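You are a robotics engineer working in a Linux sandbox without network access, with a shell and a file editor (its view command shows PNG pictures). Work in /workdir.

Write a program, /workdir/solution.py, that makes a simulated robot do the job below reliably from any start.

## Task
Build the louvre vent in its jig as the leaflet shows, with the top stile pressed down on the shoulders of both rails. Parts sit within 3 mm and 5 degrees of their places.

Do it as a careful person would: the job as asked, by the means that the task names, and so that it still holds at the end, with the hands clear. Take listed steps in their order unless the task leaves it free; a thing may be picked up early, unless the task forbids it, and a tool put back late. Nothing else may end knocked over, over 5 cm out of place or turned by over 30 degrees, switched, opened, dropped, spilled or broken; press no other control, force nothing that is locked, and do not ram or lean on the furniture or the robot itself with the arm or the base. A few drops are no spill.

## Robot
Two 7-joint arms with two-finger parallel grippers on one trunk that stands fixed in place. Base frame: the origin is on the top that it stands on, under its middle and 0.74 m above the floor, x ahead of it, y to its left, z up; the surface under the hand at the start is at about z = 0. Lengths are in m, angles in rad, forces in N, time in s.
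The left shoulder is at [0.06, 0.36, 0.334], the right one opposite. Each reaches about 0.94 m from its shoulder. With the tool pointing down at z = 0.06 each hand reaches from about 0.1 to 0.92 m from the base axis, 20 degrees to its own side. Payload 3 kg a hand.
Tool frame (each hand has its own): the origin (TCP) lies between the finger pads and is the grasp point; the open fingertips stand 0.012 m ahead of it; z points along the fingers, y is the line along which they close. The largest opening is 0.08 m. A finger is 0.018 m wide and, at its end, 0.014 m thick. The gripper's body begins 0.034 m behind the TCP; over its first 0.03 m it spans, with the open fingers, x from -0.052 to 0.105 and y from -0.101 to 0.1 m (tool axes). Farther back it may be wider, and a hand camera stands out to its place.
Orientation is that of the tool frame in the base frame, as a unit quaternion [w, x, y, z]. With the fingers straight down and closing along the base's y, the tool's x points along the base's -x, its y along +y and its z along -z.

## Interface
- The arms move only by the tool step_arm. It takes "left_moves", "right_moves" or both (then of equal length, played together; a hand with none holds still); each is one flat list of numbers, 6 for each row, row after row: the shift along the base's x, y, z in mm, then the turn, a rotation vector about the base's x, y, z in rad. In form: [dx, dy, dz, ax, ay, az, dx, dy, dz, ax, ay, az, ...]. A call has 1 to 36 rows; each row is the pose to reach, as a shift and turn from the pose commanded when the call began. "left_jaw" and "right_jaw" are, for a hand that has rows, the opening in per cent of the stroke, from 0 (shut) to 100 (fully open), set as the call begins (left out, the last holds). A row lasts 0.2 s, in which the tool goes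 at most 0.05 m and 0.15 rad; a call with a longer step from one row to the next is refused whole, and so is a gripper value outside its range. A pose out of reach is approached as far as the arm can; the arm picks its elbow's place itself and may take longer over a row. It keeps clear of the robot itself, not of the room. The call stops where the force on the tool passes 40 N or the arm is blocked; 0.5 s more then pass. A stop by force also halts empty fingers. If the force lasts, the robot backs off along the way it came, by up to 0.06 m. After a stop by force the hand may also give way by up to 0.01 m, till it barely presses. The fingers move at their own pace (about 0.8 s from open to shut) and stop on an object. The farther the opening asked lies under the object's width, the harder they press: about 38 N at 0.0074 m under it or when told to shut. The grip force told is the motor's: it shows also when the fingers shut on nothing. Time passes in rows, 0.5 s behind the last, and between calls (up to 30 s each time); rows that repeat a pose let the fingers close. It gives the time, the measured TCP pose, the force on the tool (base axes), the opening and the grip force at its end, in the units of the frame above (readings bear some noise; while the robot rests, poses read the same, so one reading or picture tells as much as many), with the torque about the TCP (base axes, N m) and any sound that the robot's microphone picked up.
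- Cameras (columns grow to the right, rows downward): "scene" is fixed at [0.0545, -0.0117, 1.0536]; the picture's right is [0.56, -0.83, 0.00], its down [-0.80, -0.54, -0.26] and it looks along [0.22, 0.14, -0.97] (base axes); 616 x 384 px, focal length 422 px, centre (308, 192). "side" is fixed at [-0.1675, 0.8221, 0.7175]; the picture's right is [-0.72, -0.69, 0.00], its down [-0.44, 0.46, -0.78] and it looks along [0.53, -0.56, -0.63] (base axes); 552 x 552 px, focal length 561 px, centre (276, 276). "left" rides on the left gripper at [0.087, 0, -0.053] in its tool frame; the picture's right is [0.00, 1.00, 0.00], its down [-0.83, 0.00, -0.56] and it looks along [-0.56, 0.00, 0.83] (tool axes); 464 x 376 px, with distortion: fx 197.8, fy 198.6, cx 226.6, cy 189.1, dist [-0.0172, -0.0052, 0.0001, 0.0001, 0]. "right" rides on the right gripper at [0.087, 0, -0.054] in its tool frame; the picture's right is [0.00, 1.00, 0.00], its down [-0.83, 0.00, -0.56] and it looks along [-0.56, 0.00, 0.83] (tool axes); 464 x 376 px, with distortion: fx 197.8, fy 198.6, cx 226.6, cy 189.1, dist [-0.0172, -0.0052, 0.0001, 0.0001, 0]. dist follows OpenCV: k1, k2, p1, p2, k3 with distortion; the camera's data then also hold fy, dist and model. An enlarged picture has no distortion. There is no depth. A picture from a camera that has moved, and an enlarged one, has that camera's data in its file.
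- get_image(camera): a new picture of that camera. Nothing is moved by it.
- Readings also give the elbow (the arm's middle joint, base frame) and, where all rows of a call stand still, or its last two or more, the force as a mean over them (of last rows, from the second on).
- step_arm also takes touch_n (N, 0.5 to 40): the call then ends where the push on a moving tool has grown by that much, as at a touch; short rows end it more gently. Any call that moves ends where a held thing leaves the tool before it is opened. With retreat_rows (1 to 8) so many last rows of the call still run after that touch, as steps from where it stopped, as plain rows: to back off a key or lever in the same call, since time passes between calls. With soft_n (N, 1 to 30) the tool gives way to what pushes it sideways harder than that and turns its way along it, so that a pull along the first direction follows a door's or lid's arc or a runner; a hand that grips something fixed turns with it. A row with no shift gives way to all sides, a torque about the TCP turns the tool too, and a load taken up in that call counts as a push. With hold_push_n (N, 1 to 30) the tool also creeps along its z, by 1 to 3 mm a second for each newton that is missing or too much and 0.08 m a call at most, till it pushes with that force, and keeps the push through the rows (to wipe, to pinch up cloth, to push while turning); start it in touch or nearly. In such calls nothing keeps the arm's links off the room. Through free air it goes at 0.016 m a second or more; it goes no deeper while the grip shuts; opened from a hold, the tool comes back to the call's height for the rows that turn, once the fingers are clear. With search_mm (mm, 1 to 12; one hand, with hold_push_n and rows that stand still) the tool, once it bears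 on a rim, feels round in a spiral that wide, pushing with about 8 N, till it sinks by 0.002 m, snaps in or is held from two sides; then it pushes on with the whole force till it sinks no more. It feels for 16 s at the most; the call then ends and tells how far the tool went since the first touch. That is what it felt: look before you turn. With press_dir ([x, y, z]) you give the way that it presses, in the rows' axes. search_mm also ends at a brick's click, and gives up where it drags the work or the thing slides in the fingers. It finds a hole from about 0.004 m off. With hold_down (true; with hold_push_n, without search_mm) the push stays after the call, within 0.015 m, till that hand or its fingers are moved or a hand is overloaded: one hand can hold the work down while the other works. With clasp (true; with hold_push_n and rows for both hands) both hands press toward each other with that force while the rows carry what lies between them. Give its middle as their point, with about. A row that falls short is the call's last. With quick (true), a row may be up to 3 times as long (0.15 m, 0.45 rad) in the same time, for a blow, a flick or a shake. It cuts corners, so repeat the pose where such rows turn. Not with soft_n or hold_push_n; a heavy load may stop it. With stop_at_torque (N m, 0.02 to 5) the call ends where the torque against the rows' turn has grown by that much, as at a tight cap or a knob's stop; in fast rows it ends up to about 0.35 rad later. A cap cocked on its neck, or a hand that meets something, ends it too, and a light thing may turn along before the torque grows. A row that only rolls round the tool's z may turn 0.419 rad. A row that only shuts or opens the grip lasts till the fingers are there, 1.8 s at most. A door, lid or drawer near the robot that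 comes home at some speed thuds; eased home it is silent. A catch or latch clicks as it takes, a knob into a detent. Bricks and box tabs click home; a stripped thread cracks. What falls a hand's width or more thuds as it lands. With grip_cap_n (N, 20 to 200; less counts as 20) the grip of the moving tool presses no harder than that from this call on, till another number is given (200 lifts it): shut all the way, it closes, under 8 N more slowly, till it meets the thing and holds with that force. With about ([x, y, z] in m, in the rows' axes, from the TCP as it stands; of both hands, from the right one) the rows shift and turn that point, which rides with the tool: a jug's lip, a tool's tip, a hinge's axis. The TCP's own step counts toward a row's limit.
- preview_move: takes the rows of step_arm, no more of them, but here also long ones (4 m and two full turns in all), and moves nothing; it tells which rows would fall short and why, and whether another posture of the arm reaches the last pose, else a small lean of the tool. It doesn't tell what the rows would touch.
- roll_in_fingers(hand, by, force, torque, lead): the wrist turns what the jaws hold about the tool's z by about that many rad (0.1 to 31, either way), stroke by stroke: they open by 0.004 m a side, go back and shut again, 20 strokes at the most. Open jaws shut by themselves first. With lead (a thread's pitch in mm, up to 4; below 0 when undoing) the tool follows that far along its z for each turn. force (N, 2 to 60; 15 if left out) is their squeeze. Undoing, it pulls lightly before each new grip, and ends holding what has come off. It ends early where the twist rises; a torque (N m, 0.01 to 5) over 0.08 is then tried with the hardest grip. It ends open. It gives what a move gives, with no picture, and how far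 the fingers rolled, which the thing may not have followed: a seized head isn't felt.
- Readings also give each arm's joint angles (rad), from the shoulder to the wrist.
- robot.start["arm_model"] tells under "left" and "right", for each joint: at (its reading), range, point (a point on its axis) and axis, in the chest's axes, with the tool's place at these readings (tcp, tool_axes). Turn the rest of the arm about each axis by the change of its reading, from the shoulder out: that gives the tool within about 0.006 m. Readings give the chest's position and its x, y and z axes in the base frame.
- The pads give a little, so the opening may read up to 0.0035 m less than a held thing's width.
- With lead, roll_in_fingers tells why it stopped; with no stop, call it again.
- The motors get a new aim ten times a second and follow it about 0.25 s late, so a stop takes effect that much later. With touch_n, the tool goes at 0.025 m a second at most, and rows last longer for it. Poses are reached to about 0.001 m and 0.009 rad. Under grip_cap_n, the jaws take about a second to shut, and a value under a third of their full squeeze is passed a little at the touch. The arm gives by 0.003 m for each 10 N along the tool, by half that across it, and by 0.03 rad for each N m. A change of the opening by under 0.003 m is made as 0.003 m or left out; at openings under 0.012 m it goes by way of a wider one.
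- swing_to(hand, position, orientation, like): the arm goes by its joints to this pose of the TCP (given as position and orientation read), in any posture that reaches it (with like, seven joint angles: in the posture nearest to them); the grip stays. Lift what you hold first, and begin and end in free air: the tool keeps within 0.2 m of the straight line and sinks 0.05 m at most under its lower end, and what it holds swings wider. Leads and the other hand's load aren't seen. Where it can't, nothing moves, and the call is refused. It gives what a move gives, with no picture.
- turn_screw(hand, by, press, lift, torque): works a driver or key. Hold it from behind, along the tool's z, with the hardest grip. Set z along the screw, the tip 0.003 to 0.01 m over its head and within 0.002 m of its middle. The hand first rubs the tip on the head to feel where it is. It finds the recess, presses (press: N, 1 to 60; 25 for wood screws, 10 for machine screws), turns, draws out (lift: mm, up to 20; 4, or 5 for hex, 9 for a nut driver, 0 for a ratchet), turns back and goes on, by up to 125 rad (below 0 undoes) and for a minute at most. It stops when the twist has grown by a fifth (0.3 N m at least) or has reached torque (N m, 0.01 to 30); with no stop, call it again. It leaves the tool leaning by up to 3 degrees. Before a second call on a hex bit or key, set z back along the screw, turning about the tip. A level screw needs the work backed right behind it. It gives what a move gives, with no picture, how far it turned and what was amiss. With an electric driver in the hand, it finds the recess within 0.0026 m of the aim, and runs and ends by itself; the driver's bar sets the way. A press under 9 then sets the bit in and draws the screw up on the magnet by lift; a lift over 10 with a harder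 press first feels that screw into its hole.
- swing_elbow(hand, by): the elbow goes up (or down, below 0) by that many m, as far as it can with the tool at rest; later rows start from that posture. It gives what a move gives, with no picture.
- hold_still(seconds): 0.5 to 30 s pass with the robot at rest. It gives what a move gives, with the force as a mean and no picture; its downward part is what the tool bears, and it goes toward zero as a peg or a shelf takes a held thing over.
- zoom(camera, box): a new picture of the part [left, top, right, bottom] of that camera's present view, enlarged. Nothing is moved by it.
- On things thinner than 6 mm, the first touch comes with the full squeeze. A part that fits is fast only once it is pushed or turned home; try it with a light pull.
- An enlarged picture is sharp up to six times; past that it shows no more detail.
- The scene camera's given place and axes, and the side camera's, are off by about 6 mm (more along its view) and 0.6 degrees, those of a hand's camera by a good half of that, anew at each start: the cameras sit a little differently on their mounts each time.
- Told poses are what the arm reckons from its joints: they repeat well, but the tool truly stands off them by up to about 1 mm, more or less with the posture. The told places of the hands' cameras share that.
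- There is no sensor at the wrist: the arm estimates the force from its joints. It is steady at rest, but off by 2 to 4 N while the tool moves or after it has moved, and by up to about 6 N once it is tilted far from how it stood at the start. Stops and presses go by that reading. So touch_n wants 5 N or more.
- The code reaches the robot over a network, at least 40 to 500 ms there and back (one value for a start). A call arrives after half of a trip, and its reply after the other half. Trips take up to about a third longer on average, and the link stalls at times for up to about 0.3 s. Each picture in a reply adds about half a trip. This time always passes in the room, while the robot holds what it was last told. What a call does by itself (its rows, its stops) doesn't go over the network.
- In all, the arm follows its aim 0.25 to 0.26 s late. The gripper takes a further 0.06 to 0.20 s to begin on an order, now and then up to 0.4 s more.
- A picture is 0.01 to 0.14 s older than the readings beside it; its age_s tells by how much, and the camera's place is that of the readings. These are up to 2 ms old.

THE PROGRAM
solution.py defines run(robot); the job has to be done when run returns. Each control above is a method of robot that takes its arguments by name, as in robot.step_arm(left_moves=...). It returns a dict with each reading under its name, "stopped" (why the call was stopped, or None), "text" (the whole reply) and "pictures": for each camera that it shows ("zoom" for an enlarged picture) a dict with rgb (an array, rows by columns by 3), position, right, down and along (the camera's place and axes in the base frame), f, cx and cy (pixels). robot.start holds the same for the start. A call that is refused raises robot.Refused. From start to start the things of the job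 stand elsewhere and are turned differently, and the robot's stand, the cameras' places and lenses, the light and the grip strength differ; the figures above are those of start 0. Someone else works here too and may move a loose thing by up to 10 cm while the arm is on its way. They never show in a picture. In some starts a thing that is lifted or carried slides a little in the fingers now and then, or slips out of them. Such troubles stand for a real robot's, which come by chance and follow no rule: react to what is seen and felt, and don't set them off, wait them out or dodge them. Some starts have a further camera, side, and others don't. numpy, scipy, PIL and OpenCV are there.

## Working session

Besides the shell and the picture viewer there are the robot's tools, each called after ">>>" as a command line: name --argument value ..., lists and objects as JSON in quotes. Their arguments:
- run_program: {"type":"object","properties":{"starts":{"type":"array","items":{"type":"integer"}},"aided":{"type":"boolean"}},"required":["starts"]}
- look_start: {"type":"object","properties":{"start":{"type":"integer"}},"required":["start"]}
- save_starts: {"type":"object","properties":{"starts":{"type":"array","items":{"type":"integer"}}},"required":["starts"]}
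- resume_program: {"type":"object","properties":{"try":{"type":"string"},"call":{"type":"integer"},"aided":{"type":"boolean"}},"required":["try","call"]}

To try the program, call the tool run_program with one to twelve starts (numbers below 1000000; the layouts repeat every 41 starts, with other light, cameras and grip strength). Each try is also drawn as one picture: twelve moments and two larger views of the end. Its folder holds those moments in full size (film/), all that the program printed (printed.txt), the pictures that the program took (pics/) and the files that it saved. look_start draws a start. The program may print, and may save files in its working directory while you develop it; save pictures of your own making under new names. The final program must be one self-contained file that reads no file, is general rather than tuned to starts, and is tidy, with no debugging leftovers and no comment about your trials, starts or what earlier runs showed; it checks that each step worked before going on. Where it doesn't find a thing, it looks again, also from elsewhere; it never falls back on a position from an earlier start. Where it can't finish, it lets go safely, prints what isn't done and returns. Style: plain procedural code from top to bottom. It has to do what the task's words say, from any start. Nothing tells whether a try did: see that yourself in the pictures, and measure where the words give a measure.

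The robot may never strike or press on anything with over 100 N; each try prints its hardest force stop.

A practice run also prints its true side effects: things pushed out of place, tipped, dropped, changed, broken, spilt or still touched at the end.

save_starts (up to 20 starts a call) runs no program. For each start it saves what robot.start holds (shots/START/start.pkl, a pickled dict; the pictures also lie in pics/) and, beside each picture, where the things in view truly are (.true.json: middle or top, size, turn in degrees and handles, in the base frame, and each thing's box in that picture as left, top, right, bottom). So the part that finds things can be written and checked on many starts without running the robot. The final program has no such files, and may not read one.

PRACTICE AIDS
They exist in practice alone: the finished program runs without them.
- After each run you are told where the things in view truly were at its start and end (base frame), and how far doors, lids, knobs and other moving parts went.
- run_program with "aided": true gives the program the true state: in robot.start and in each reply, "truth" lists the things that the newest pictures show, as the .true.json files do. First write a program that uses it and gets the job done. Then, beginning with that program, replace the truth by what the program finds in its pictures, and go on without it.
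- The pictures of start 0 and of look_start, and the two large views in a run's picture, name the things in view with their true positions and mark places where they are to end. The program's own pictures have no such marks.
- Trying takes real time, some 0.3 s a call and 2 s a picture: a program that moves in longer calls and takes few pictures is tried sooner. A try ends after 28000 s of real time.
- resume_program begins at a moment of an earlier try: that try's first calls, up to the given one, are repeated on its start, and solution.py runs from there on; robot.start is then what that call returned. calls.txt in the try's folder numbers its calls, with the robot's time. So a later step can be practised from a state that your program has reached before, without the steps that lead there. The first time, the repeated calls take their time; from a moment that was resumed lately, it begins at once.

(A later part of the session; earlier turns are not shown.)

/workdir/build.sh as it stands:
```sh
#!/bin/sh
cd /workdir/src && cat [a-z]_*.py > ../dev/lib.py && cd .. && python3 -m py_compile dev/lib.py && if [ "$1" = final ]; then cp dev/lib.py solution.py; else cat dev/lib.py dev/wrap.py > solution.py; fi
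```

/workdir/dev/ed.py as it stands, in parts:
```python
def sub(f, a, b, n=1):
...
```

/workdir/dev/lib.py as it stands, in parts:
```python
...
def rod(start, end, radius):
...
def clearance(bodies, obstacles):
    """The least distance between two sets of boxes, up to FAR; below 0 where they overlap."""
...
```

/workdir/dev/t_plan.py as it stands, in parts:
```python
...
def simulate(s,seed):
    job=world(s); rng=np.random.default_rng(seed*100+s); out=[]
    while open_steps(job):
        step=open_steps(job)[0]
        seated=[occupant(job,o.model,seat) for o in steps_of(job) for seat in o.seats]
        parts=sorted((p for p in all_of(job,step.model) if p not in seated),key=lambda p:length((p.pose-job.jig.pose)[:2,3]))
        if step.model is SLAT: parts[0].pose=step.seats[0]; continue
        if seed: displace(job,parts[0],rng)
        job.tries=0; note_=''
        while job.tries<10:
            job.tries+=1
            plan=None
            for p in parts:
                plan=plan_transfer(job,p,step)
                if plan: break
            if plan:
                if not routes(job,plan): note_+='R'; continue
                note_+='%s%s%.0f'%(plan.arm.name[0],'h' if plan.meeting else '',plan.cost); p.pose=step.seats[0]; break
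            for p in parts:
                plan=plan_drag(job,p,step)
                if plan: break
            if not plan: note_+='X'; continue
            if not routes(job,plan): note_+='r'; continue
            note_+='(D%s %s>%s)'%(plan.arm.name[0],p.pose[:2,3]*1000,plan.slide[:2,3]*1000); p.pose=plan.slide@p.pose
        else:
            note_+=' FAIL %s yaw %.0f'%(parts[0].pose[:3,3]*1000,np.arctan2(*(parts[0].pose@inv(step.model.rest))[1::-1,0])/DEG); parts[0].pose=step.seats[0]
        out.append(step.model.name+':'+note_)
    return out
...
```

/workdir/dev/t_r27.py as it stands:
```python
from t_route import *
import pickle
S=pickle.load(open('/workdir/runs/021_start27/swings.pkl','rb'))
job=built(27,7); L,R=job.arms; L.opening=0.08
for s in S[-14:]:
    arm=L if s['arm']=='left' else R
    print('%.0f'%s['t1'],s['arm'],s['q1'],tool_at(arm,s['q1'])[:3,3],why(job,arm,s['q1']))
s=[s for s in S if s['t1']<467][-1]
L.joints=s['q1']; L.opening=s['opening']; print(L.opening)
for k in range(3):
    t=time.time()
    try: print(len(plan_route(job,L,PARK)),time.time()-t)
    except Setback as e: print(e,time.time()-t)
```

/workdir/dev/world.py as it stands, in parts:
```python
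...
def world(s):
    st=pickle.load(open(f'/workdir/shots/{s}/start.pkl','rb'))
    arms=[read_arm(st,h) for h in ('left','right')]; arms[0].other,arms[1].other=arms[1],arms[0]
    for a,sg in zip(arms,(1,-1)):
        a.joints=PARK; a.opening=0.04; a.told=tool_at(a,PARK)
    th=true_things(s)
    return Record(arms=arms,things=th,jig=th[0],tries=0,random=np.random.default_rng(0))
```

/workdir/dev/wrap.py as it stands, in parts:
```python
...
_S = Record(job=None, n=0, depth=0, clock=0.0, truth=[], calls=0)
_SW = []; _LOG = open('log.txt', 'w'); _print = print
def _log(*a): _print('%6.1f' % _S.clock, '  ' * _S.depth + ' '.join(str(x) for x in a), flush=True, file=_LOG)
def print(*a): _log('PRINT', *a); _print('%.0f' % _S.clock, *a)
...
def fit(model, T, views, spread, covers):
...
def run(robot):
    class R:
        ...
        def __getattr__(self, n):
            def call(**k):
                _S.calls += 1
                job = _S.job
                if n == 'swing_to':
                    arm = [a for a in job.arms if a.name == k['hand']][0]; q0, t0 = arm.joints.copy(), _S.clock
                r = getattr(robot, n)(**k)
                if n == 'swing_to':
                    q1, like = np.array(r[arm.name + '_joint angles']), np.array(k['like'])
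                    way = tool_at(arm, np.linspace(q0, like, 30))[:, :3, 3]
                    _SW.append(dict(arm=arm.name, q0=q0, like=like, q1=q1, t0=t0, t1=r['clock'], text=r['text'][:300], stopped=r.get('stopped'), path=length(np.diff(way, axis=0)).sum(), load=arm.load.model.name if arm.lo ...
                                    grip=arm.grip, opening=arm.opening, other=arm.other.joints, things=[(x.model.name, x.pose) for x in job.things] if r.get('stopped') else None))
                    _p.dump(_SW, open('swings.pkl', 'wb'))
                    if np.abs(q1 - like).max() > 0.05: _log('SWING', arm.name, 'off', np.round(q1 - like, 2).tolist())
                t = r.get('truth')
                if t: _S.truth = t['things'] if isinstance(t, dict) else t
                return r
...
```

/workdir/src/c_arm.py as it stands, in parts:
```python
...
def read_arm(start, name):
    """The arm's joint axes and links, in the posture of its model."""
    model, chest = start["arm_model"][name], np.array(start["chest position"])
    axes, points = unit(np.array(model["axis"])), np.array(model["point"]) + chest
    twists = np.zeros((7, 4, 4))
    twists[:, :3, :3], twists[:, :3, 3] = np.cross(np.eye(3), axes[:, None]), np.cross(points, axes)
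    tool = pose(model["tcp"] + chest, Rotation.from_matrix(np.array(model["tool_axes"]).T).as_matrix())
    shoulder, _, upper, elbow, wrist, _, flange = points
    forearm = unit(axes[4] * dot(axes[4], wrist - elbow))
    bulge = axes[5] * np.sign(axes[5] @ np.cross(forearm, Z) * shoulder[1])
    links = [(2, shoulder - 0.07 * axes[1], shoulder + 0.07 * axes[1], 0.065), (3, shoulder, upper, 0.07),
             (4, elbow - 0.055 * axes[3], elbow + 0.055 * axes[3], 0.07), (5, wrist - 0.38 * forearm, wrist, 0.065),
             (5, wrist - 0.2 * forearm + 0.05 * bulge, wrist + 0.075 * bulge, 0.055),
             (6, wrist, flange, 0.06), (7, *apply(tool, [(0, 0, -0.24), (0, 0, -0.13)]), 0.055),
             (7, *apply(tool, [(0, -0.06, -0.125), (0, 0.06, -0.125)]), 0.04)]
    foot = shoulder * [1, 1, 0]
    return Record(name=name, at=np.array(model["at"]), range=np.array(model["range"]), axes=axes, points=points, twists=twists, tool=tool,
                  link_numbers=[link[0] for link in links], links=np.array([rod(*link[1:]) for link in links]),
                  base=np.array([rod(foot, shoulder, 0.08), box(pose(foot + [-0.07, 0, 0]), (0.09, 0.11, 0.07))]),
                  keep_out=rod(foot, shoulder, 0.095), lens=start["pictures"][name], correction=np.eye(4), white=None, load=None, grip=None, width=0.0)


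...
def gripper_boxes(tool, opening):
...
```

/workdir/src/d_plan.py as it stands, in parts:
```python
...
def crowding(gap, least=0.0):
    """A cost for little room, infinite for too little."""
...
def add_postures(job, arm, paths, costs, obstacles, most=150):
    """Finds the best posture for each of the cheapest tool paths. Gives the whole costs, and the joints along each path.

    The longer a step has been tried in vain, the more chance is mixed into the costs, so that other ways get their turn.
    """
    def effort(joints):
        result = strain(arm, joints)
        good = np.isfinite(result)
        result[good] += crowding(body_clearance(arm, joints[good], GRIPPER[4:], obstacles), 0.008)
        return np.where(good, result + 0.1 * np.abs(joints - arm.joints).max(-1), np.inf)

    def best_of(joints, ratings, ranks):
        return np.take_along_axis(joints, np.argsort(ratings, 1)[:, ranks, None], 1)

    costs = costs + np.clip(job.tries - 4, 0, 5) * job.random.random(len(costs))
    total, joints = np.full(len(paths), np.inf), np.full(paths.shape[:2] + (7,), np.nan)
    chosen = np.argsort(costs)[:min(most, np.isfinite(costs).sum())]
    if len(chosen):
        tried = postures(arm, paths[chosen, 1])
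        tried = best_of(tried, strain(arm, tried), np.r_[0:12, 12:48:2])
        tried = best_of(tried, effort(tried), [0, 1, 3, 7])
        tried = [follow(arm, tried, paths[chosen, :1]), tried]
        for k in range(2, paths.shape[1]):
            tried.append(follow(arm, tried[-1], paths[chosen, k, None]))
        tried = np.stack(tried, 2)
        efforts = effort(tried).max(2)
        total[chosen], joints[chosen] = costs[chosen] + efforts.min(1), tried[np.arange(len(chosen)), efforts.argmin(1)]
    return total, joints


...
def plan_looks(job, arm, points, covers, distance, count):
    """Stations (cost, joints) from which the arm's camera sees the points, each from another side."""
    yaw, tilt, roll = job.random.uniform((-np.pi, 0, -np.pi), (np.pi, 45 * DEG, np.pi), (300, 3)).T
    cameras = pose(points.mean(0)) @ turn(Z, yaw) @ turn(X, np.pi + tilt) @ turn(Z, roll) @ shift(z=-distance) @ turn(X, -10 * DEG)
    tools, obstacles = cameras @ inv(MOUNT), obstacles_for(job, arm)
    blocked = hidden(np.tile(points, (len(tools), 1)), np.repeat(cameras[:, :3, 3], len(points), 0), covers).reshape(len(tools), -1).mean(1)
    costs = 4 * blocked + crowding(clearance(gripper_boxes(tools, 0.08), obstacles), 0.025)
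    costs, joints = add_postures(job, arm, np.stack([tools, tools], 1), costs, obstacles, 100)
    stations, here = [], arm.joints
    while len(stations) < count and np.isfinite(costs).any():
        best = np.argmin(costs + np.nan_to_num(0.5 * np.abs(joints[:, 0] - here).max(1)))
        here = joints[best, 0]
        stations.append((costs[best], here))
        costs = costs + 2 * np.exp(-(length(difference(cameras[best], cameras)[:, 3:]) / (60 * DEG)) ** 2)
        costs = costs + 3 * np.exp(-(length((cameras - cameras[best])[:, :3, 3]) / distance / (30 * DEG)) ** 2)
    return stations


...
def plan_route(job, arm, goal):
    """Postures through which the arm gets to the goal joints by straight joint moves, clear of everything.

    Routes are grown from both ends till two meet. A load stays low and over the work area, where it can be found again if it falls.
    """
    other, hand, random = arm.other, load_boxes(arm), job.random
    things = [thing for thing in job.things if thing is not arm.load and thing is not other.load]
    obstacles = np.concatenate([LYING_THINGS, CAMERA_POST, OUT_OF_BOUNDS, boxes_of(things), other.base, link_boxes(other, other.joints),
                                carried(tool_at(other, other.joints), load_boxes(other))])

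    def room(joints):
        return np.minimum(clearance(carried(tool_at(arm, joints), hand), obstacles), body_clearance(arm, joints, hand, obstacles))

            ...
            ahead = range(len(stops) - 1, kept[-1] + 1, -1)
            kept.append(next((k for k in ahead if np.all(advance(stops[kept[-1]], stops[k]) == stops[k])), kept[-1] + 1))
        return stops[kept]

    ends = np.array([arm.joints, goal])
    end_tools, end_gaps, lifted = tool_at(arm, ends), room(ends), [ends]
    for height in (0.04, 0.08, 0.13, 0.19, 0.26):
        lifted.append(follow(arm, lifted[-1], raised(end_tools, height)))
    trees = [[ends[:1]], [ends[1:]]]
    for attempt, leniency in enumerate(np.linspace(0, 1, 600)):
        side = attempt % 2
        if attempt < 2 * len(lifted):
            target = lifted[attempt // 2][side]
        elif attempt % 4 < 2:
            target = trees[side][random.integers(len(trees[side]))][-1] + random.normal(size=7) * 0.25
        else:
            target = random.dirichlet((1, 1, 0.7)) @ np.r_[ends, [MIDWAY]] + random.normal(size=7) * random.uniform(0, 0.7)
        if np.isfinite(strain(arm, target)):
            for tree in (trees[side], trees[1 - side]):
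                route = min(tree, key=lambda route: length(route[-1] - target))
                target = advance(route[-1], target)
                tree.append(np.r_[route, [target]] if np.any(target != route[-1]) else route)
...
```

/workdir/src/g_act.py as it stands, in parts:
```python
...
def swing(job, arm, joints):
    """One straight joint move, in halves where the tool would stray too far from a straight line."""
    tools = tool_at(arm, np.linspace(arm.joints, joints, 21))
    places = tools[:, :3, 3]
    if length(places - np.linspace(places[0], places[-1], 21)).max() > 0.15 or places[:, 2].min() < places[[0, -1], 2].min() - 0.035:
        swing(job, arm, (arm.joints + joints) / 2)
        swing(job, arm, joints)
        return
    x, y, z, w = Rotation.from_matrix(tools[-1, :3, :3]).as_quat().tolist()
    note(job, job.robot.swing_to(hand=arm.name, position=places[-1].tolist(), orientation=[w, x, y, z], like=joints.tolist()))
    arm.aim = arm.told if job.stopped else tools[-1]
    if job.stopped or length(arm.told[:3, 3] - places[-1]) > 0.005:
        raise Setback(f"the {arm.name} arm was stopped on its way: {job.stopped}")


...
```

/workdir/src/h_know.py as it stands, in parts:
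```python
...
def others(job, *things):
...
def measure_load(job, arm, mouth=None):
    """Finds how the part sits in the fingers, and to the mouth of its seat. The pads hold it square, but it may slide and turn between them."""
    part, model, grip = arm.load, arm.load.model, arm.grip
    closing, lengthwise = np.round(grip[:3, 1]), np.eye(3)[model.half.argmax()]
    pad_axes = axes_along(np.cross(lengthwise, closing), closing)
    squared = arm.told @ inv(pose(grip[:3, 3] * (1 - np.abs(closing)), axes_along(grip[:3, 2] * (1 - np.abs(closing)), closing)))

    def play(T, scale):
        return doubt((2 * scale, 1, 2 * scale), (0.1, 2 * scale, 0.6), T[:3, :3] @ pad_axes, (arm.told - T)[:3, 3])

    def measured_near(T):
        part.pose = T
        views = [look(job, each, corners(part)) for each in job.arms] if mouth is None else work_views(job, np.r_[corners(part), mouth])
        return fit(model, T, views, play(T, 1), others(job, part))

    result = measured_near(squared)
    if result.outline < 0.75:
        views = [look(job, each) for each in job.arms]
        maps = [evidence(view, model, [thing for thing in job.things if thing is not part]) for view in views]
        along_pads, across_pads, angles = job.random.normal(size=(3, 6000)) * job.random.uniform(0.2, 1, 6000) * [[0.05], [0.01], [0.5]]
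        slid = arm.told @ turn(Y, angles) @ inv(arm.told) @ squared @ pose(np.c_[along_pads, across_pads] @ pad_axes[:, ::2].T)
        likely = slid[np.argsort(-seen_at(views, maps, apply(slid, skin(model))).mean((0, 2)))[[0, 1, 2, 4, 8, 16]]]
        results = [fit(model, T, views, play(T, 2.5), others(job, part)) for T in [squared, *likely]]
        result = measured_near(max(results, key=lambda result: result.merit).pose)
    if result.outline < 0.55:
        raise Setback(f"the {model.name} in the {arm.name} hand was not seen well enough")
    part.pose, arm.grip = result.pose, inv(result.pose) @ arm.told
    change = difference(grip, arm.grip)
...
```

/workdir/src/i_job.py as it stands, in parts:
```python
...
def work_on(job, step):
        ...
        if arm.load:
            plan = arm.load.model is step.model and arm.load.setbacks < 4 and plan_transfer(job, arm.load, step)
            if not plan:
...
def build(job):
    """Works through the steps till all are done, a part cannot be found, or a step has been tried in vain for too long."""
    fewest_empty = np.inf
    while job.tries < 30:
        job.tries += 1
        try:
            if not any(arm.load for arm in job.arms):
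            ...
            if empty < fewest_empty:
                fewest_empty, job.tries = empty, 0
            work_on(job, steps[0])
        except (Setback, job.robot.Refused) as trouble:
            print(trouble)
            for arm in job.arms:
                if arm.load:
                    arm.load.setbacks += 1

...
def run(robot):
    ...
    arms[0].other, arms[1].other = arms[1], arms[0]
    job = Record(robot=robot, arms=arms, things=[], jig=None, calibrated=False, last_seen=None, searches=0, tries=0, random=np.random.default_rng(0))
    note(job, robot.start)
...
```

View /workdir/view/a.png

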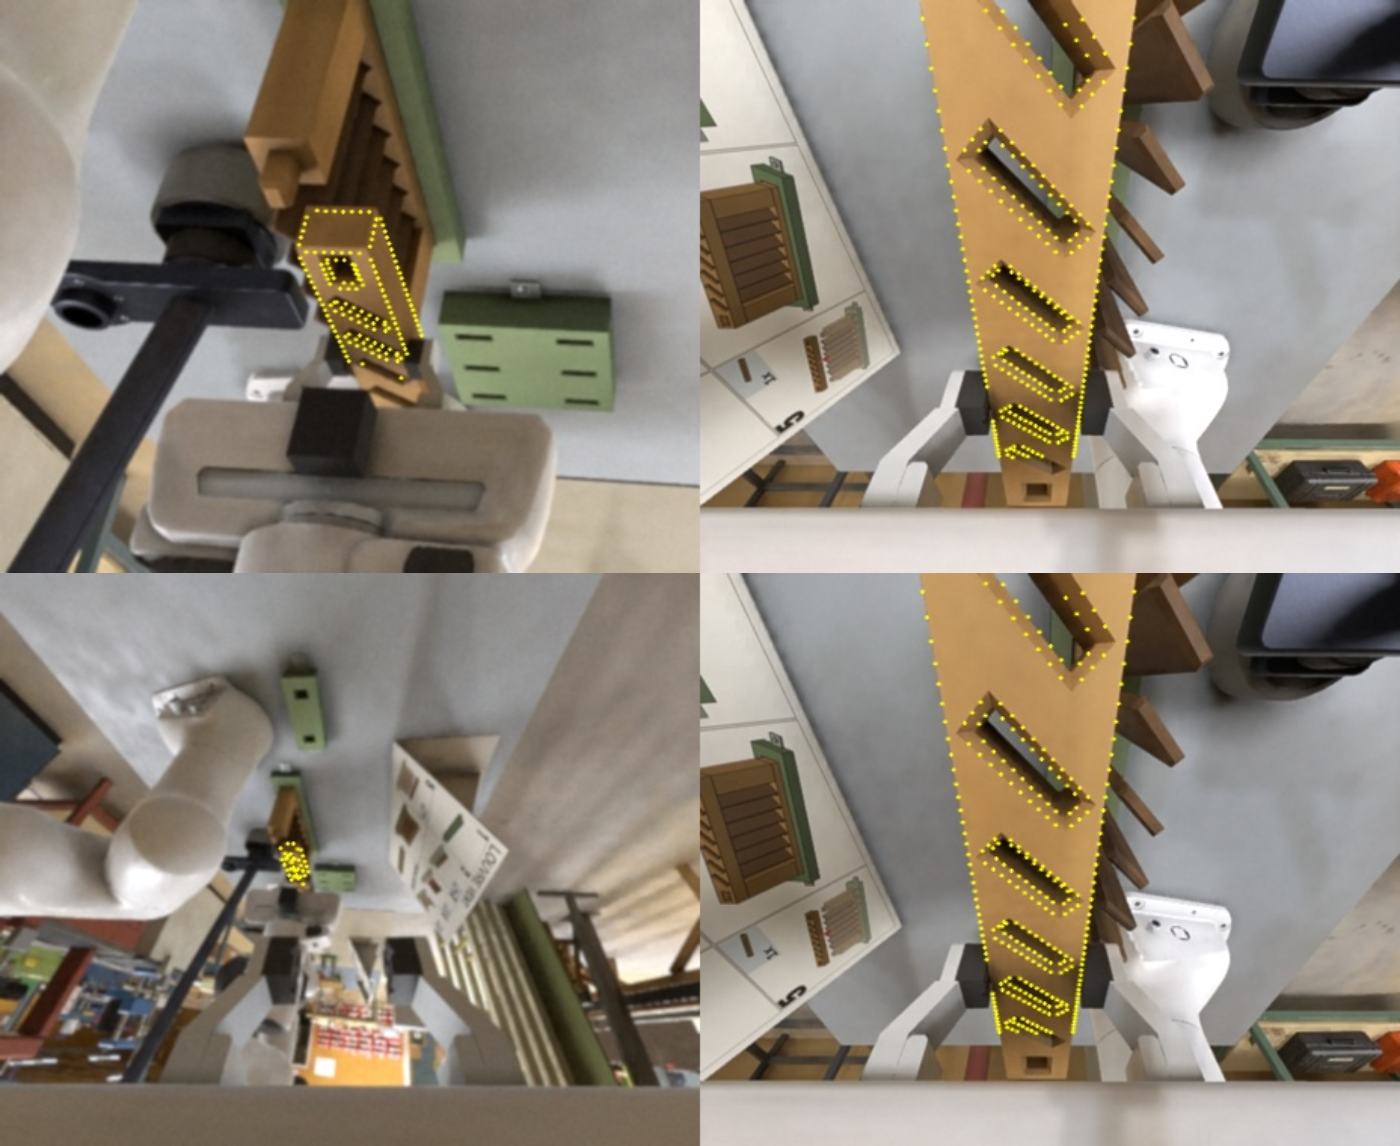

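```bash
cd /workdir; PYTHONPATH=dev python3 - <<'EOF'
from ed import *
sub('h_know.py','''    result = measured_near(squared)
    if result.outline < 0.75:''','''    result = rough = measured_near(squared)
    if result.outline < 0.75:''')
sub('h_know.py','''        results = [fit(model, T, views, play(T, 2.5), others(job, part)) for T in [squared, *likely]]
        result = measured_near(max(results, key=lambda result: result.merit).pose)
    if result.outline < 0.55:''','''        rough = max((fit(model, T, views, play(T, 2.5), others(job, part)) for T in [squared, *likely]), key=lambda result: result.merit)
        result = measured_near(rough.pose)
    if result.outline < 0.55 and rough.outline < 0.8:''')
sub('d_plan.py','np.clip(job.tries - 4, 0, 5) * job.random','min(job.chance, 5) * job.random')
sub('d_plan.py','''    costs = 4 * blocked + crowding(clearance(gripper_boxes(tools, 0.08), obstacles), 0.025)
''','''    costs = 4 * blocked + 40 * np.maximum(0.1 - tools[:, 0, 3], 0) + crowding(clearance(gripper_boxes(tools, 0.08), obstacles), 0.025)
''')
sub('d_plan.py','''    trees = [[ends[:1]], [ends[1:]]]
    for attempt, leniency in enumerate(np.linspace(0, 1, 600)):
        side = attempt % 2
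        if attempt < 2 * len(lifted):
            target = lifted[attempt // 2][side]
''','''    trees, hints = [[ends[:1]], [ends[1:]]], [[pair[0] for pair in lifted] + arm.trail, [pair[1] for pair in lifted]]
    for attempt, leniency in enumerate(np.linspace(0, 1, 700)):
        hint, side = divmod(attempt % 130, 2)
        if hint < len(hints[side]):
            target = hints[side][hint]
''')
sub('d_plan.py','''    Routes are grown from both ends till two meet. A load stays low and over the work area, where it can be found again if it falls.
''','''    Routes are grown from both ends till two meet: first upward and back along the arm's trail, then at random.
    A load stays low and over the work area, where it can be found again if it falls.
''')
sub('g_act.py','''    x, y, z, w = Rotation.from_matrix(tools[-1, :3, :3]).as_quat().tolist()
''','''    x, y, z, w = Rotation.from_matrix(tools[-1, :3, :3]).as_quat().tolist()
    arm.trail = [arm.joints] + arm.trail[:7]
''')
sub('c_arm.py','''keep_out=rod(foot, shoulder, 0.095), lens=start["pictures"][name], correction=np.eye(4), white=None, load=None, grip=None, width=0.0)''',
'''keep_out=rod(foot, shoulder, 0.095), lens=start["pictures"][name], correction=np.eye(4), white=None,
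                  load=None, grip=None, width=0.0, trail=[])''')
sub('i_job.py','''    fewest_empty = np.inf
    while job.tries < 30:
        job.tries += 1
''','''    fewest_empty, tries = np.inf, 0
    while tries < 30:
        tries += 1
        job.chance += tries > 4
''')
sub('i_job.py','fewest_empty, job.tries = empty, 0','fewest_empty, tries, job.chance = empty, 0, 0')
sub('i_job.py','''            print(trouble)
            for arm in job.arms:
                if arm.load:''','''            print(trouble)
            job.chance += 1
            for arm in job.arms:
                if arm.load:''')
sub('i_job.py','searches=0, tries=0,','searches=0, chance=0,')
sub('i_job.py','arm.load.setbacks < 4','arm.load.setbacks < 5')
s=open('dev/wrap.py').read()
s=s.replace("""                r = getattr(robot, n)(**k)
""","""                try: r = getattr(robot, n)(**k)
                except robot.Refused as e:
                    if n == 'swing_to':
                        _RF.append(dict(arm=arm.name, q0=q0, like=np.array(k['like']), other=arm.other.joints, t=t0, opening=arm.opening, oopening=arm.other.opening, text=str(e)))
                        _p.dump(_RF, open('refused.pkl', 'wb'))
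                    raise
""").replace("_SW = [];","_SW = []; _RF = [];")
open('dev/wrap.py','w').write(s)
for f in ('dev/world.py','dev/t_plan.py'):
    s=open(f).read().replace('tries=0,random','tries=0,chance=0,random').replace("job.tries=0; note_","job.tries=job.chance=0; note_").replace("job.tries+=1\n","job.tries+=1; job.chance+=job.tries>4\n")
    open(f,'w').write(s)
EOF
./build.sh; cd dev; sed -i 's/^L.joints=s\[.q1.\]/L.trail=[x["q0"] for x in S if x["t1"]<467 and x["arm"]=="left"][::-1][:8]; L.joints=s["q1"]/' t_r27.py; OMP_NUM_THREADS=1 python3 t_r27.py | tail -4
```

```text
0.0351
3 11.98599362373352
3 10.632011413574219
3 4.634161472320557
```

>>> run_program --starts '[68,42,43,44,45,47,48,51,52,55,56,58]' --aided true

```text
start 68: the program ran to its end; ended at 1505 s after 576 calls; force stops 1, the hardest at 40 N; side effects: none; picture: runs/022_start68/film.png
truly, at the start (base frame, m): slotted stile middle [0.256, 0.057, 0.012], turned -93.0 degrees; slotted stile middle [0.34, 0.047, 0.012], turned -91.0 degrees; vent rail middle [0.37, 0.275, 0.017], turned 121.0 degrees; vent rail middle [0.029, 0.09, 0.017], turned -100.0 degrees; louvre slat middle [0.218, -0.246, 0.085], turned 0.0 degrees; louvre slat middle [0.218, -0.298, 0.085], turned 0.0 degrees; louvre slat middle [0.218, -0.354, 0.085], turned 0.0 degrees; louvre slat middle [0.302, -0.25, 0.085], turned 0.0 degrees; louvre slat middle [0.302, -0.298, 0.085], turned 0.0 degrees; louvre slat middle [0.302, -0.35, 0.085], turned 0.0 degrees; leaflet middle [0.513, -0.017, 0.133], turned -91.0 degrees
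truly, at the end (base frame, m): slotted stile middle [0.185, 0.0, 0.024], turned -90.0 degrees; slotted stile middle [0.185, 0.0, 0.158], turned 90.0 degrees; vent rail middle [0.185, -0.112, 0.091], turned 90.0 degrees; vent rail middle [0.185, 0.112, 0.091], turned -90.0 degrees; louvre slat middle [0.185, 0.075, 0.091], turned 135.0 degrees; louvre slat middle [0.185, 0.015, 0.091], turned -45.0 degrees; louvre slat middle [0.185, -0.045, 0.091], turned -45.0 degrees; louvre slat middle [0.185, 0.045, 0.091], turned -45.0 degrees; louvre slat middle [0.185, -0.015, 0.091], turned 135.0 degrees; louvre slat middle [0.185, -0.075, 0.091], turned 135.0 degrees
169 the right hand did not get hold of the stile
214 the right hand did not get hold of the stile
692 the right arm was stopped on its way: stopped (right hand): the arm was blocked (hand on something outside); the commanded pose is now the measured one
1505 The vent is built.
1505 cpu 360 s real 2434 s calls 576

start 42: the program ran to its end; ended at 792 s after 414 calls; force stops 0; side effects: none; picture: runs/022_start42/film.png
truly, at the start (base frame, m): slotted stile middle [0.464, 0.109, 0.012], turned -87.0 degrees; slotted stile middle [0.527, 0.034, 0.012], turned -90.0 degrees; vent rail middle [0.463, 0.303, 0.019], turned 119.0 degrees; vent rail middle [0.22, 0.337, 0.017], turned -51.0 degrees; louvre slat middle [0.368, -0.146, 0.085], turned 0.0 degrees; louvre slat middle [0.368, -0.198, 0.085], turned 0.0 degrees; louvre slat middle [0.368, -0.254, 0.085], turned 0.0 degrees; louvre slat middle [0.452, -0.15, 0.085], turned 0.0 degrees; louvre slat middle [0.452, -0.198, 0.085], turned 0.0 degrees; louvre slat middle [0.452, -0.25, 0.085], turned 0.0 degrees; leaflet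 middle [0.674, 0.07, 0.133], turned -87.0 degrees
truly, at the end (base frame, m): slotted stile middle [0.335, 0.1, 0.024], turned -90.0 degrees; slotted stile middle [0.336, 0.1, 0.158], turned -90.0 degrees; vent rail middle [0.335, 0.212, 0.091], turned 90.0 degrees; vent rail middle [0.336, -0.012, 0.091], turned 90.0 degrees; louvre slat middle [0.335, 0.175, 0.091], turned -45.0 degrees; louvre slat middle [0.335, 0.115, 0.091], turned -45.0 degrees; louvre slat middle [0.335, 0.055, 0.091], turned -45.0 degrees; louvre slat middle [0.335, 0.145, 0.091], turned 135.0 degrees; louvre slat middle [0.335, 0.085, 0.091], turned 135.0 degrees; louvre slat middle [0.335, 0.025, 0.091], turned -45.0 degrees
221 the slat slipped out of the right hand
334 the slat slipped out of the left hand
792 The vent is built.
792 cpu 185 s real 1588 s calls 414

start 43: the program ran to its end; ended at 1860 s after 781 calls; force stops 1, the hardest at 40 N; side effects: none; picture: runs/022_start43/film.png
truly, at the start (base frame, m): slotted stile middle [0.435, 0.079, 0.012], turned -95.0 degrees; slotted stile middle [0.52, 0.0, 0.012], turned -91.0 degrees; vent rail middle [0.281, 0.352, 0.017], turned 166.0 degrees; vent rail middle [0.478, 0.346, 0.017], turned -20.0 degrees; louvre slat middle [0.368, -0.146, 0.085], turned 0.0 degrees; louvre slat middle [0.368, -0.198, 0.085], turned 0.0 degrees; louvre slat middle [0.368, -0.254, 0.085], turned 0.0 degrees; louvre slat middle [0.452, -0.15, 0.085], turned 0.0 degrees; louvre slat middle [0.452, -0.198, 0.085], turned 0.0 degrees; louvre slat middle [0.452, -0.25, 0.085], turned 0.0 degrees; leaflet middle [0.662, 0.196, 0.133], turned -90.0 degrees
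truly, at the end (base frame, m): slotted stile middle [0.335, 0.1, 0.024], turned -90.0 degrees; slotted stile middle [0.52, 0.0, 0.012], turned -91.0 degrees; vent rail middle [0.335, -0.012, 0.091], turned -90.0 degrees; vent rail middle [0.335, 0.212, 0.091], turned 90.0 degrees; louvre slat middle [0.335, 0.175, 0.091], turned -45.0 degrees; louvre slat middle [0.335, 0.115, 0.091], turned -45.0 degrees; louvre slat middle [0.335, 0.055, 0.091], turned -45.0 degrees; louvre slat middle [0.335, 0.145, 0.091], turned 135.0 degrees; louvre slat middle [0.335, 0.085, 0.091], turned -45.0 degrees; louvre slat middle [0.335, 0.025, 0.091], turned -45.0 degrees
1213 the left arm was stopped on its way: stopped (left hand): the force on the tool passed its limit at 40 N (the readings are from after the stop); the commanded pose is now the measured one
1317 the stile is not where it was
1348 the stile is not where it was
1549 the stile is not in its seat
1860 Not done: the top stile
1860 cpu 358 s real 2742 s calls 781

start 44: the program ran to its end; ended at 662 s after 357 calls; force stops 0; side effects: none; picture: runs/022_start44/film.png
truly, at the start (base frame, m): slotted stile middle [0.423, -0.041, 0.012], turned -94.0 degrees; slotted stile middle [0.501, -0.054, 0.012], turned -85.0 degrees; vent rail middle [0.499, 0.277, 0.017], turned -174.0 degrees; vent rail middle [0.228, 0.263, 0.017], turned -173.0 degrees; louvre slat middle [0.368, -0.246, 0.085], turned 0.0 degrees; louvre slat middle [0.368, -0.298, 0.085], turned 0.0 degrees; louvre slat middle [0.368, -0.354, 0.085], turned 0.0 degrees; louvre slat middle [0.452, -0.25, 0.085], turned 0.0 degrees; louvre slat middle [0.452, -0.298, 0.085], turned 0.0 degrees; louvre slat middle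 [0.452, -0.35, 0.085], turned 0.0 degrees; leaflet middle [0.663, 0.0, 0.133], turned -93.0 degrees
truly, at the end (base frame, m): slotted stile middle [0.335, 0.0, 0.024], turned -90.0 degrees; slotted stile middle [0.335, 0.0, 0.158], turned -90.0 degrees; vent rail middle [0.335, 0.112, 0.091], turned -90.0 degrees; vent rail middle [0.335, -0.112, 0.091], turned -90.0 degrees; louvre slat middle [0.335, 0.075, 0.091], turned -45.0 degrees; louvre slat middle [0.335, 0.015, 0.091], turned -45.0 degrees; louvre slat middle [0.335, -0.045, 0.091], turned -45.0 degrees; louvre slat middle [0.335, 0.045, 0.091], turned -45.0 degrees; louvre slat middle [0.335, -0.015, 0.091], turned -45.0 degrees; louvre slat middle [0.335, -0.075, 0.091], turned -45.0 degrees
565 the right hand did not get hold of the stile
662 The vent is built.
662 cpu 142 s real 1417 s calls 357

start 45: the program ran to its end; ended at 1380 s after 716 calls; force stops 0; side effects: none; picture: runs/022_start45/film.png
truly, at the start (base frame, m): slotted stile middle [0.366, 0.019, 0.012], turned -93.0 degrees; slotted stile middle [0.471, 0.059, 0.012], turned -92.0 degrees; vent rail middle [0.521, 0.211, 0.017], turned 171.0 degrees; vent rail middle [0.434, 0.313, 0.017], turned -26.0 degrees; louvre slat middle [0.318, -0.196, 0.085], turned 0.0 degrees; louvre slat middle [0.318, -0.248, 0.085], turned 0.0 degrees; louvre slat middle [0.318, -0.304, 0.085], turned 0.0 degrees; louvre slat middle [0.402, -0.2, 0.085], turned 0.0 degrees; louvre slat middle [0.402, -0.248, 0.085], turned 0.0 degrees; louvre slat middle [0.402, -0.3, 0.085], turned 0.0 degrees; leaflet middle [0.623, -0.07, 0.133], turned -92.0 degrees
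truly, at the end (base frame, m): slotted stile middle [0.285, 0.05, 0.024], turned 90.0 degrees; slotted stile middle [0.285, 0.05, 0.158], turned -90.0 degrees; vent rail middle [0.285, 0.162, 0.091], turned 90.0 degrees; vent rail middle [0.285, -0.062, 0.091], turned -90.0 degrees; louvre slat middle [0.285, 0.125, 0.091], turned 135.0 degrees; louvre slat middle [0.286, 0.065, 0.091], turned -45.0 degrees; louvre slat middle [0.285, 0.005, 0.091], turned -45.0 degrees; louvre slat middle [0.285, 0.095, 0.091], turned -45.0 degrees; louvre slat middle [0.285, 0.035, 0.091], turned -45.0 degrees; louvre slat middle [0.285, -0.025, 0.091], turned -45.0 degrees
164 the stile slipped out of the right hand
258 the bottom stile did not go in
310 the bottom stile did not go in
431 the stile is not in its seat
623 the bottom stile did not go in
631 the stile in the right hand was not seen well enough
639 the stile in the right hand was not seen well enough
645 the stile in the right hand was not seen well enough
652 the stile in the right hand was not seen well enough
1097 the rail slipped out of the left hand
1130 the rail is not where it was
1211 the rail has slid in the right hand
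1380 The vent is built.
1380 cpu 298 s real 2812 s calls 716

start 47: the program ran to its end; ended at 703 s after 369 calls; force stops 0; side effects: none; picture: runs/022_start47/film.png
truly, at the start (base frame, m): slotted stile middle [0.422, 0.153, 0.012], turned -95.0 degrees; slotted stile middle [0.502, 0.122, 0.012], turned -94.0 degrees; vent rail middle [0.284, 0.374, 0.017], turned -101.0 degrees; vent rail middle [0.438, 0.595, 0.017], turned -87.0 degrees; louvre slat middle [0.368, -0.096, 0.085], turned 0.0 degrees; louvre slat middle [0.368, -0.148, 0.085], turned 0.0 degrees; louvre slat middle [0.368, -0.204, 0.085], turned 0.0 degrees; louvre slat middle [0.452, -0.1, 0.085], turned 0.0 degrees; louvre slat middle [0.452, -0.148, 0.085], turned 0.0 degrees; louvre slat middle [0.452, -0.2, 0.085], turned 0.0 degrees; leaflet middle [0.655, 0.108, 0.133], turned -94.0 degrees
truly, at the end (base frame, m): slotted stile middle [0.335, 0.15, 0.024], turned -90.0 degrees; slotted stile middle [0.335, 0.151, 0.158], turned -90.0 degrees; vent rail middle [0.335, 0.039, 0.091], turned -90.0 degrees; vent rail middle [0.335, 0.263, 0.091], turned -90.0 degrees; louvre slat middle [0.335, 0.225, 0.091], turned -45.0 degrees; louvre slat middle [0.335, 0.165, 0.091], turned -45.0 degrees; louvre slat middle [0.335, 0.105, 0.091], turned -45.0 degrees; louvre slat middle [0.335, 0.195, 0.091], turned -45.0 degrees; louvre slat middle [0.335, 0.135, 0.091], turned -45.0 degrees; louvre slat middle [0.335, 0.075, 0.091], turned -45.0 degrees
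703 The vent is built.
703 cpu 167 s real 1478 s calls 369

start 48: the program ran to its end; ended at 707 s after 343 calls; force stops 0; side effects: none; picture: runs/022_start48/film.png
truly, at the start (base frame, m): slotted stile middle [0.398, 0.053, 0.012], turned -95.0 degrees; slotted stile middle [0.492, 0.075, 0.012], turned -79.0 degrees; vent rail middle [0.415, 0.288, 0.02], turned -108.0 degrees; vent rail middle [0.583, 0.421, 0.017], turned -158.0 degrees; louvre slat middle [0.368, -0.146, 0.085], turned 0.0 degrees; louvre slat middle [0.368, -0.198, 0.085], turned 0.0 degrees; louvre slat middle [0.368, -0.254, 0.085], turned 0.0 degrees; louvre slat middle [0.452, -0.15, 0.085], turned 0.0 degrees; louvre slat middle [0.452, -0.198, 0.085], turned 0.0 degrees; louvre slat middle [0.452, -0.25, 0.085], turned 0.0 degrees; leaflet middle [0.673, 0.087, 0.133], turned -89.0 degrees
truly, at the end (base frame, m): slotted stile middle [0.335, 0.101, 0.024], turned -90.0 degrees; slotted stile middle [0.335, 0.101, 0.158], turned -90.0 degrees; vent rail middle [0.335, 0.213, 0.091], turned 90.0 degrees; vent rail middle [0.335, -0.012, 0.091], turned 90.0 degrees; louvre slat middle [0.335, 0.175, 0.091], turned -45.0 degrees; louvre slat middle [0.335, 0.116, 0.091], turned -45.0 degrees; louvre slat middle [0.335, 0.055, 0.091], turned -45.0 degrees; louvre slat middle [0.335, 0.145, 0.091], turned -45.0 degrees; louvre slat middle [0.335, 0.085, 0.091], turned -45.0 degrees; louvre slat middle [0.335, 0.025, 0.091], turned -45.0 degrees
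707 The vent is built.
707 cpu 141 s real 1489 s calls 343

start 51: the program ran to its end; ended at 721 s after 376 calls; force stops 0; side effects: none; picture: runs/022_start51/film.png
truly, at the start (base frame, m): slotted stile middle [0.403, 0.026, 0.012], turned -88.0 degrees; slotted stile middle [0.491, 0.095, 0.012], turned -96.0 degrees; vent rail middle [0.356, 0.373, 0.021], turned -81.0 degrees; vent rail middle [0.276, 0.266, 0.017], turned 127.0 degrees; louvre slat middle [0.368, -0.246, 0.085], turned 0.0 degrees; louvre slat middle [0.368, -0.298, 0.085], turned 0.0 degrees; louvre slat middle [0.368, -0.354, 0.085], turned 0.0 degrees; louvre slat middle [0.452, -0.25, 0.085], turned 0.0 degrees; louvre slat middle [0.452, -0.298, 0.085], turned 0.0 degrees; louvre slat middle [0.452, -0.35, 0.085], turned 0.0 degrees; leaflet middle [0.643, 0.009, 0.133], turned -91.0 degrees
truly, at the end (base frame, m): slotted stile middle [0.335, 0.0, 0.024], turned -90.0 degrees; slotted stile middle [0.335, 0.0, 0.158], turned 90.0 degrees; vent rail middle [0.335, 0.112, 0.091], turned 90.0 degrees; vent rail middle [0.335, -0.112, 0.091], turned -90.0 degrees; louvre slat middle [0.335, 0.075, 0.091], turned -45.0 degrees; louvre slat middle [0.335, 0.015, 0.091], turned -45.0 degrees; louvre slat middle [0.335, -0.045, 0.091], turned -45.0 degrees; louvre slat middle [0.335, 0.045, 0.091], turned -45.0 degrees; louvre slat middle [0.335, -0.015, 0.091], turned -45.0 degrees; louvre slat middle [0.335, -0.075, 0.091], turned -45.0 degrees
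203 the bottom stile did not go in
721 The vent is built.
721 cpu 156 s real 1548 s calls 376

start 52: the program ran to its end; ended at 1101 s after 557 calls; force stops 0; side effects: none; picture: runs/022_start52/film.png
truly, at the start (base frame, m): slotted stile middle [0.341, 0.024, 0.012], turned -95.0 degrees; slotted stile middle [0.405, -0.005, 0.012], turned -89.0 degrees; vent rail middle [0.427, 0.347, 0.017], turned 32.0 degrees; vent rail middle [0.349, 0.179, 0.018], turned 66.0 degrees; louvre slat middle [0.268, -0.246, 0.085], turned 0.0 degrees; louvre slat middle [0.268, -0.298, 0.085], turned 0.0 degrees; louvre slat middle [0.268, -0.354, 0.085], turned 0.0 degrees; louvre slat middle [0.352, -0.25, 0.085], turned 0.0 degrees; louvre slat middle [0.352, -0.298, 0.085], turned 0.0 degrees; louvre slat middle [0.352, -0.35, 0.085], turned 0.0 degrees; leaflet middle [0.547, -0.012, 0.133], turned -87.0 degrees
truly, at the end (base frame, m): slotted stile middle [0.235, 0.0, 0.024], turned -90.0 degrees; slotted stile middle [0.235, 0.0, 0.158], turned -90.0 degrees; vent rail middle [0.235, 0.112, 0.091], turned 90.0 degrees; vent rail middle [0.235, -0.112, 0.091], turned 90.0 degrees; louvre slat middle [0.235, 0.075, 0.091], turned 135.0 degrees; louvre slat middle [0.235, 0.015, 0.091], turned 135.0 degrees; louvre slat middle [0.235, -0.045, 0.091], turned 135.0 degrees; louvre slat middle [0.235, 0.045, 0.091], turned -45.0 degrees; louvre slat middle [0.235, -0.015, 0.091], turned -45.0 degrees; louvre slat middle [0.235, -0.075, 0.091], turned -45.0 degrees
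215 the bottom stile did not go in
264 the bottom stile did not go in
314 the bottom stile did not go in
362 the bottom stile did not go in
411 the bottom stile did not go in
836 the rail slipped out of the left hand
1101 The vent is built.
1101 cpu 193 s real 2129 s calls 557

start 55: the program ran to its end; ended at 640 s after 330 calls; force stops 0; side effects: none; picture: runs/022_start55/film.png
truly, at the start (base frame, m): slotted stile middle [0.356, 0.081, 0.012], turned -82.0 degrees; slotted stile middle [0.457, 0.108, 0.012], turned 103.0 degrees; vent rail middle [0.438, 0.325, 0.017], turned -169.0 degrees; vent rail middle [0.393, 0.497, 0.017], turned -84.0 degrees; louvre slat middle [0.318, -0.196, 0.085], turned 0.0 degrees; louvre slat middle [0.318, -0.248, 0.085], turned 0.0 degrees; louvre slat middle [0.318, -0.304, 0.085], turned 0.0 degrees; louvre slat middle [0.402, -0.2, 0.085], turned 0.0 degrees; louvre slat middle [0.402, -0.248, 0.085], turned 0.0 degrees; louvre slat middle [0.402, -0.3, 0.085], turned 0.0 degrees; leaflet middle [0.634, 0.05, 0.133], turned -90.0 degrees
truly, at the end (base frame, m): slotted stile middle [0.285, 0.05, 0.024], turned -90.0 degrees; slotted stile middle [0.285, 0.051, 0.158], turned 90.0 degrees; vent rail middle [0.285, 0.163, 0.091], turned 90.0 degrees; vent rail middle [0.284, -0.062, 0.091], turned -90.0 degrees; louvre slat middle [0.285, 0.125, 0.091], turned 135.0 degrees; louvre slat middle [0.285, 0.065, 0.091], turned -45.0 degrees; louvre slat middle [0.285, 0.005, 0.091], turned -45.0 degrees; louvre slat middle [0.285, 0.095, 0.091], turned -45.0 degrees; louvre slat middle [0.285, 0.035, 0.091], turned -45.0 degrees; louvre slat middle [0.285, -0.025, 0.091], turned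 -45.0 degrees
640 The vent is built.
640 cpu 135 s real 1385 s calls 330

start 56: the program ran to its end; ended at 771 s after 387 calls; force stops 0; side effects: none; picture: runs/022_start56/film.png
truly, at the start (base frame, m): slotted stile middle [0.272, -0.001, 0.012], turned -95.0 degrees; slotted stile middle [0.364, 0.064, 0.012], turned -88.0 degrees; vent rail middle [0.189, 0.256, 0.017], turned 61.0 degrees; vent rail middle [0.351, 0.493, 0.018], turned 78.0 degrees; louvre slat middle [0.218, -0.196, 0.085], turned 0.0 degrees; louvre slat middle [0.218, -0.248, 0.085], turned 0.0 degrees; louvre slat middle [0.218, -0.304, 0.085], turned 0.0 degrees; louvre slat middle [0.302, -0.2, 0.085], turned 0.0 degrees; louvre slat middle [0.302, -0.248, 0.085], turned 0.0 degrees; louvre slat middle [0.302, -0.3, 0.085], turned 0.0 degrees; leaflet middle [0.506, 0.119, 0.133], turned -93.0 degrees
truly, at the end (base frame, m): slotted stile middle [0.185, 0.05, 0.024], turned -90.0 degrees; slotted stile middle [0.185, 0.05, 0.158], turned -90.0 degrees; vent rail middle [0.185, -0.062, 0.091], turned -90.0 degrees; vent rail middle [0.186, 0.162, 0.091], turned -90.0 degrees; louvre slat middle [0.185, 0.125, 0.091], turned 135.0 degrees; louvre slat middle [0.185, 0.065, 0.091], turned 135.0 degrees; louvre slat middle [0.185, 0.005, 0.091], turned -45.0 degrees; louvre slat middle [0.185, 0.095, 0.091], turned 135.0 degrees; louvre slat middle [0.185, 0.035, 0.091], turned -45.0 degrees; louvre slat middle [0.185, -0.025, 0.091], turned 135.0 degrees
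771 The vent is built.
771 cpu 181 s real 1588 s calls 387

start 58: the program ran to its end; ended at 645 s after 348 calls; force stops 0; side effects: none; picture: runs/022_start58/film.png
truly, at the start (base frame, m): slotted stile middle [0.407, 0.201, 0.012], turned -83.0 degrees; slotted stile middle [0.506, 0.212, 0.012], turned -83.0 degrees; vent rail middle [0.28, 0.558, 0.018], turned 85.0 degrees; vent rail middle [0.169, 0.078, 0.017], turned 142.0 degrees; louvre slat middle [0.368, -0.096, 0.085], turned 0.0 degrees; louvre slat middle [0.368, -0.148, 0.085], turned 0.0 degrees; louvre slat middle [0.368, -0.204, 0.085], turned 0.0 degrees; louvre slat middle [0.452, -0.1, 0.085], turned 0.0 degrees; louvre slat middle [0.452, -0.148, 0.085], turned 0.0 degrees; louvre slat middle [0.452, -0.2, 0.085], turned 0.0 degrees; leaflet middle [0.678, 0.139, 0.133], turned -91.0 degrees
truly, at the end (base frame, m): slotted stile middle [0.335, 0.15, 0.024], turned -90.0 degrees; slotted stile middle [0.335, 0.151, 0.158], turned -90.0 degrees; vent rail middle [0.335, 0.263, 0.091], turned -90.0 degrees; vent rail middle [0.335, 0.039, 0.091], turned 90.0 degrees; louvre slat middle [0.335, 0.226, 0.091], turned 135.0 degrees; louvre slat middle [0.335, 0.166, 0.091], turned -45.0 degrees; louvre slat middle [0.335, 0.105, 0.091], turned -45.0 degrees; louvre slat middle [0.335, 0.196, 0.091], turned -45.0 degrees; louvre slat middle [0.335, 0.136, 0.091], turned 135.0 degrees; louvre slat middle [0.335, 0.075, 0.091], turned -45.0 degrees
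181 the slat slipped out of the right hand
645 The vent is built.
645 cpu 143 s real 1376 s calls 348
```

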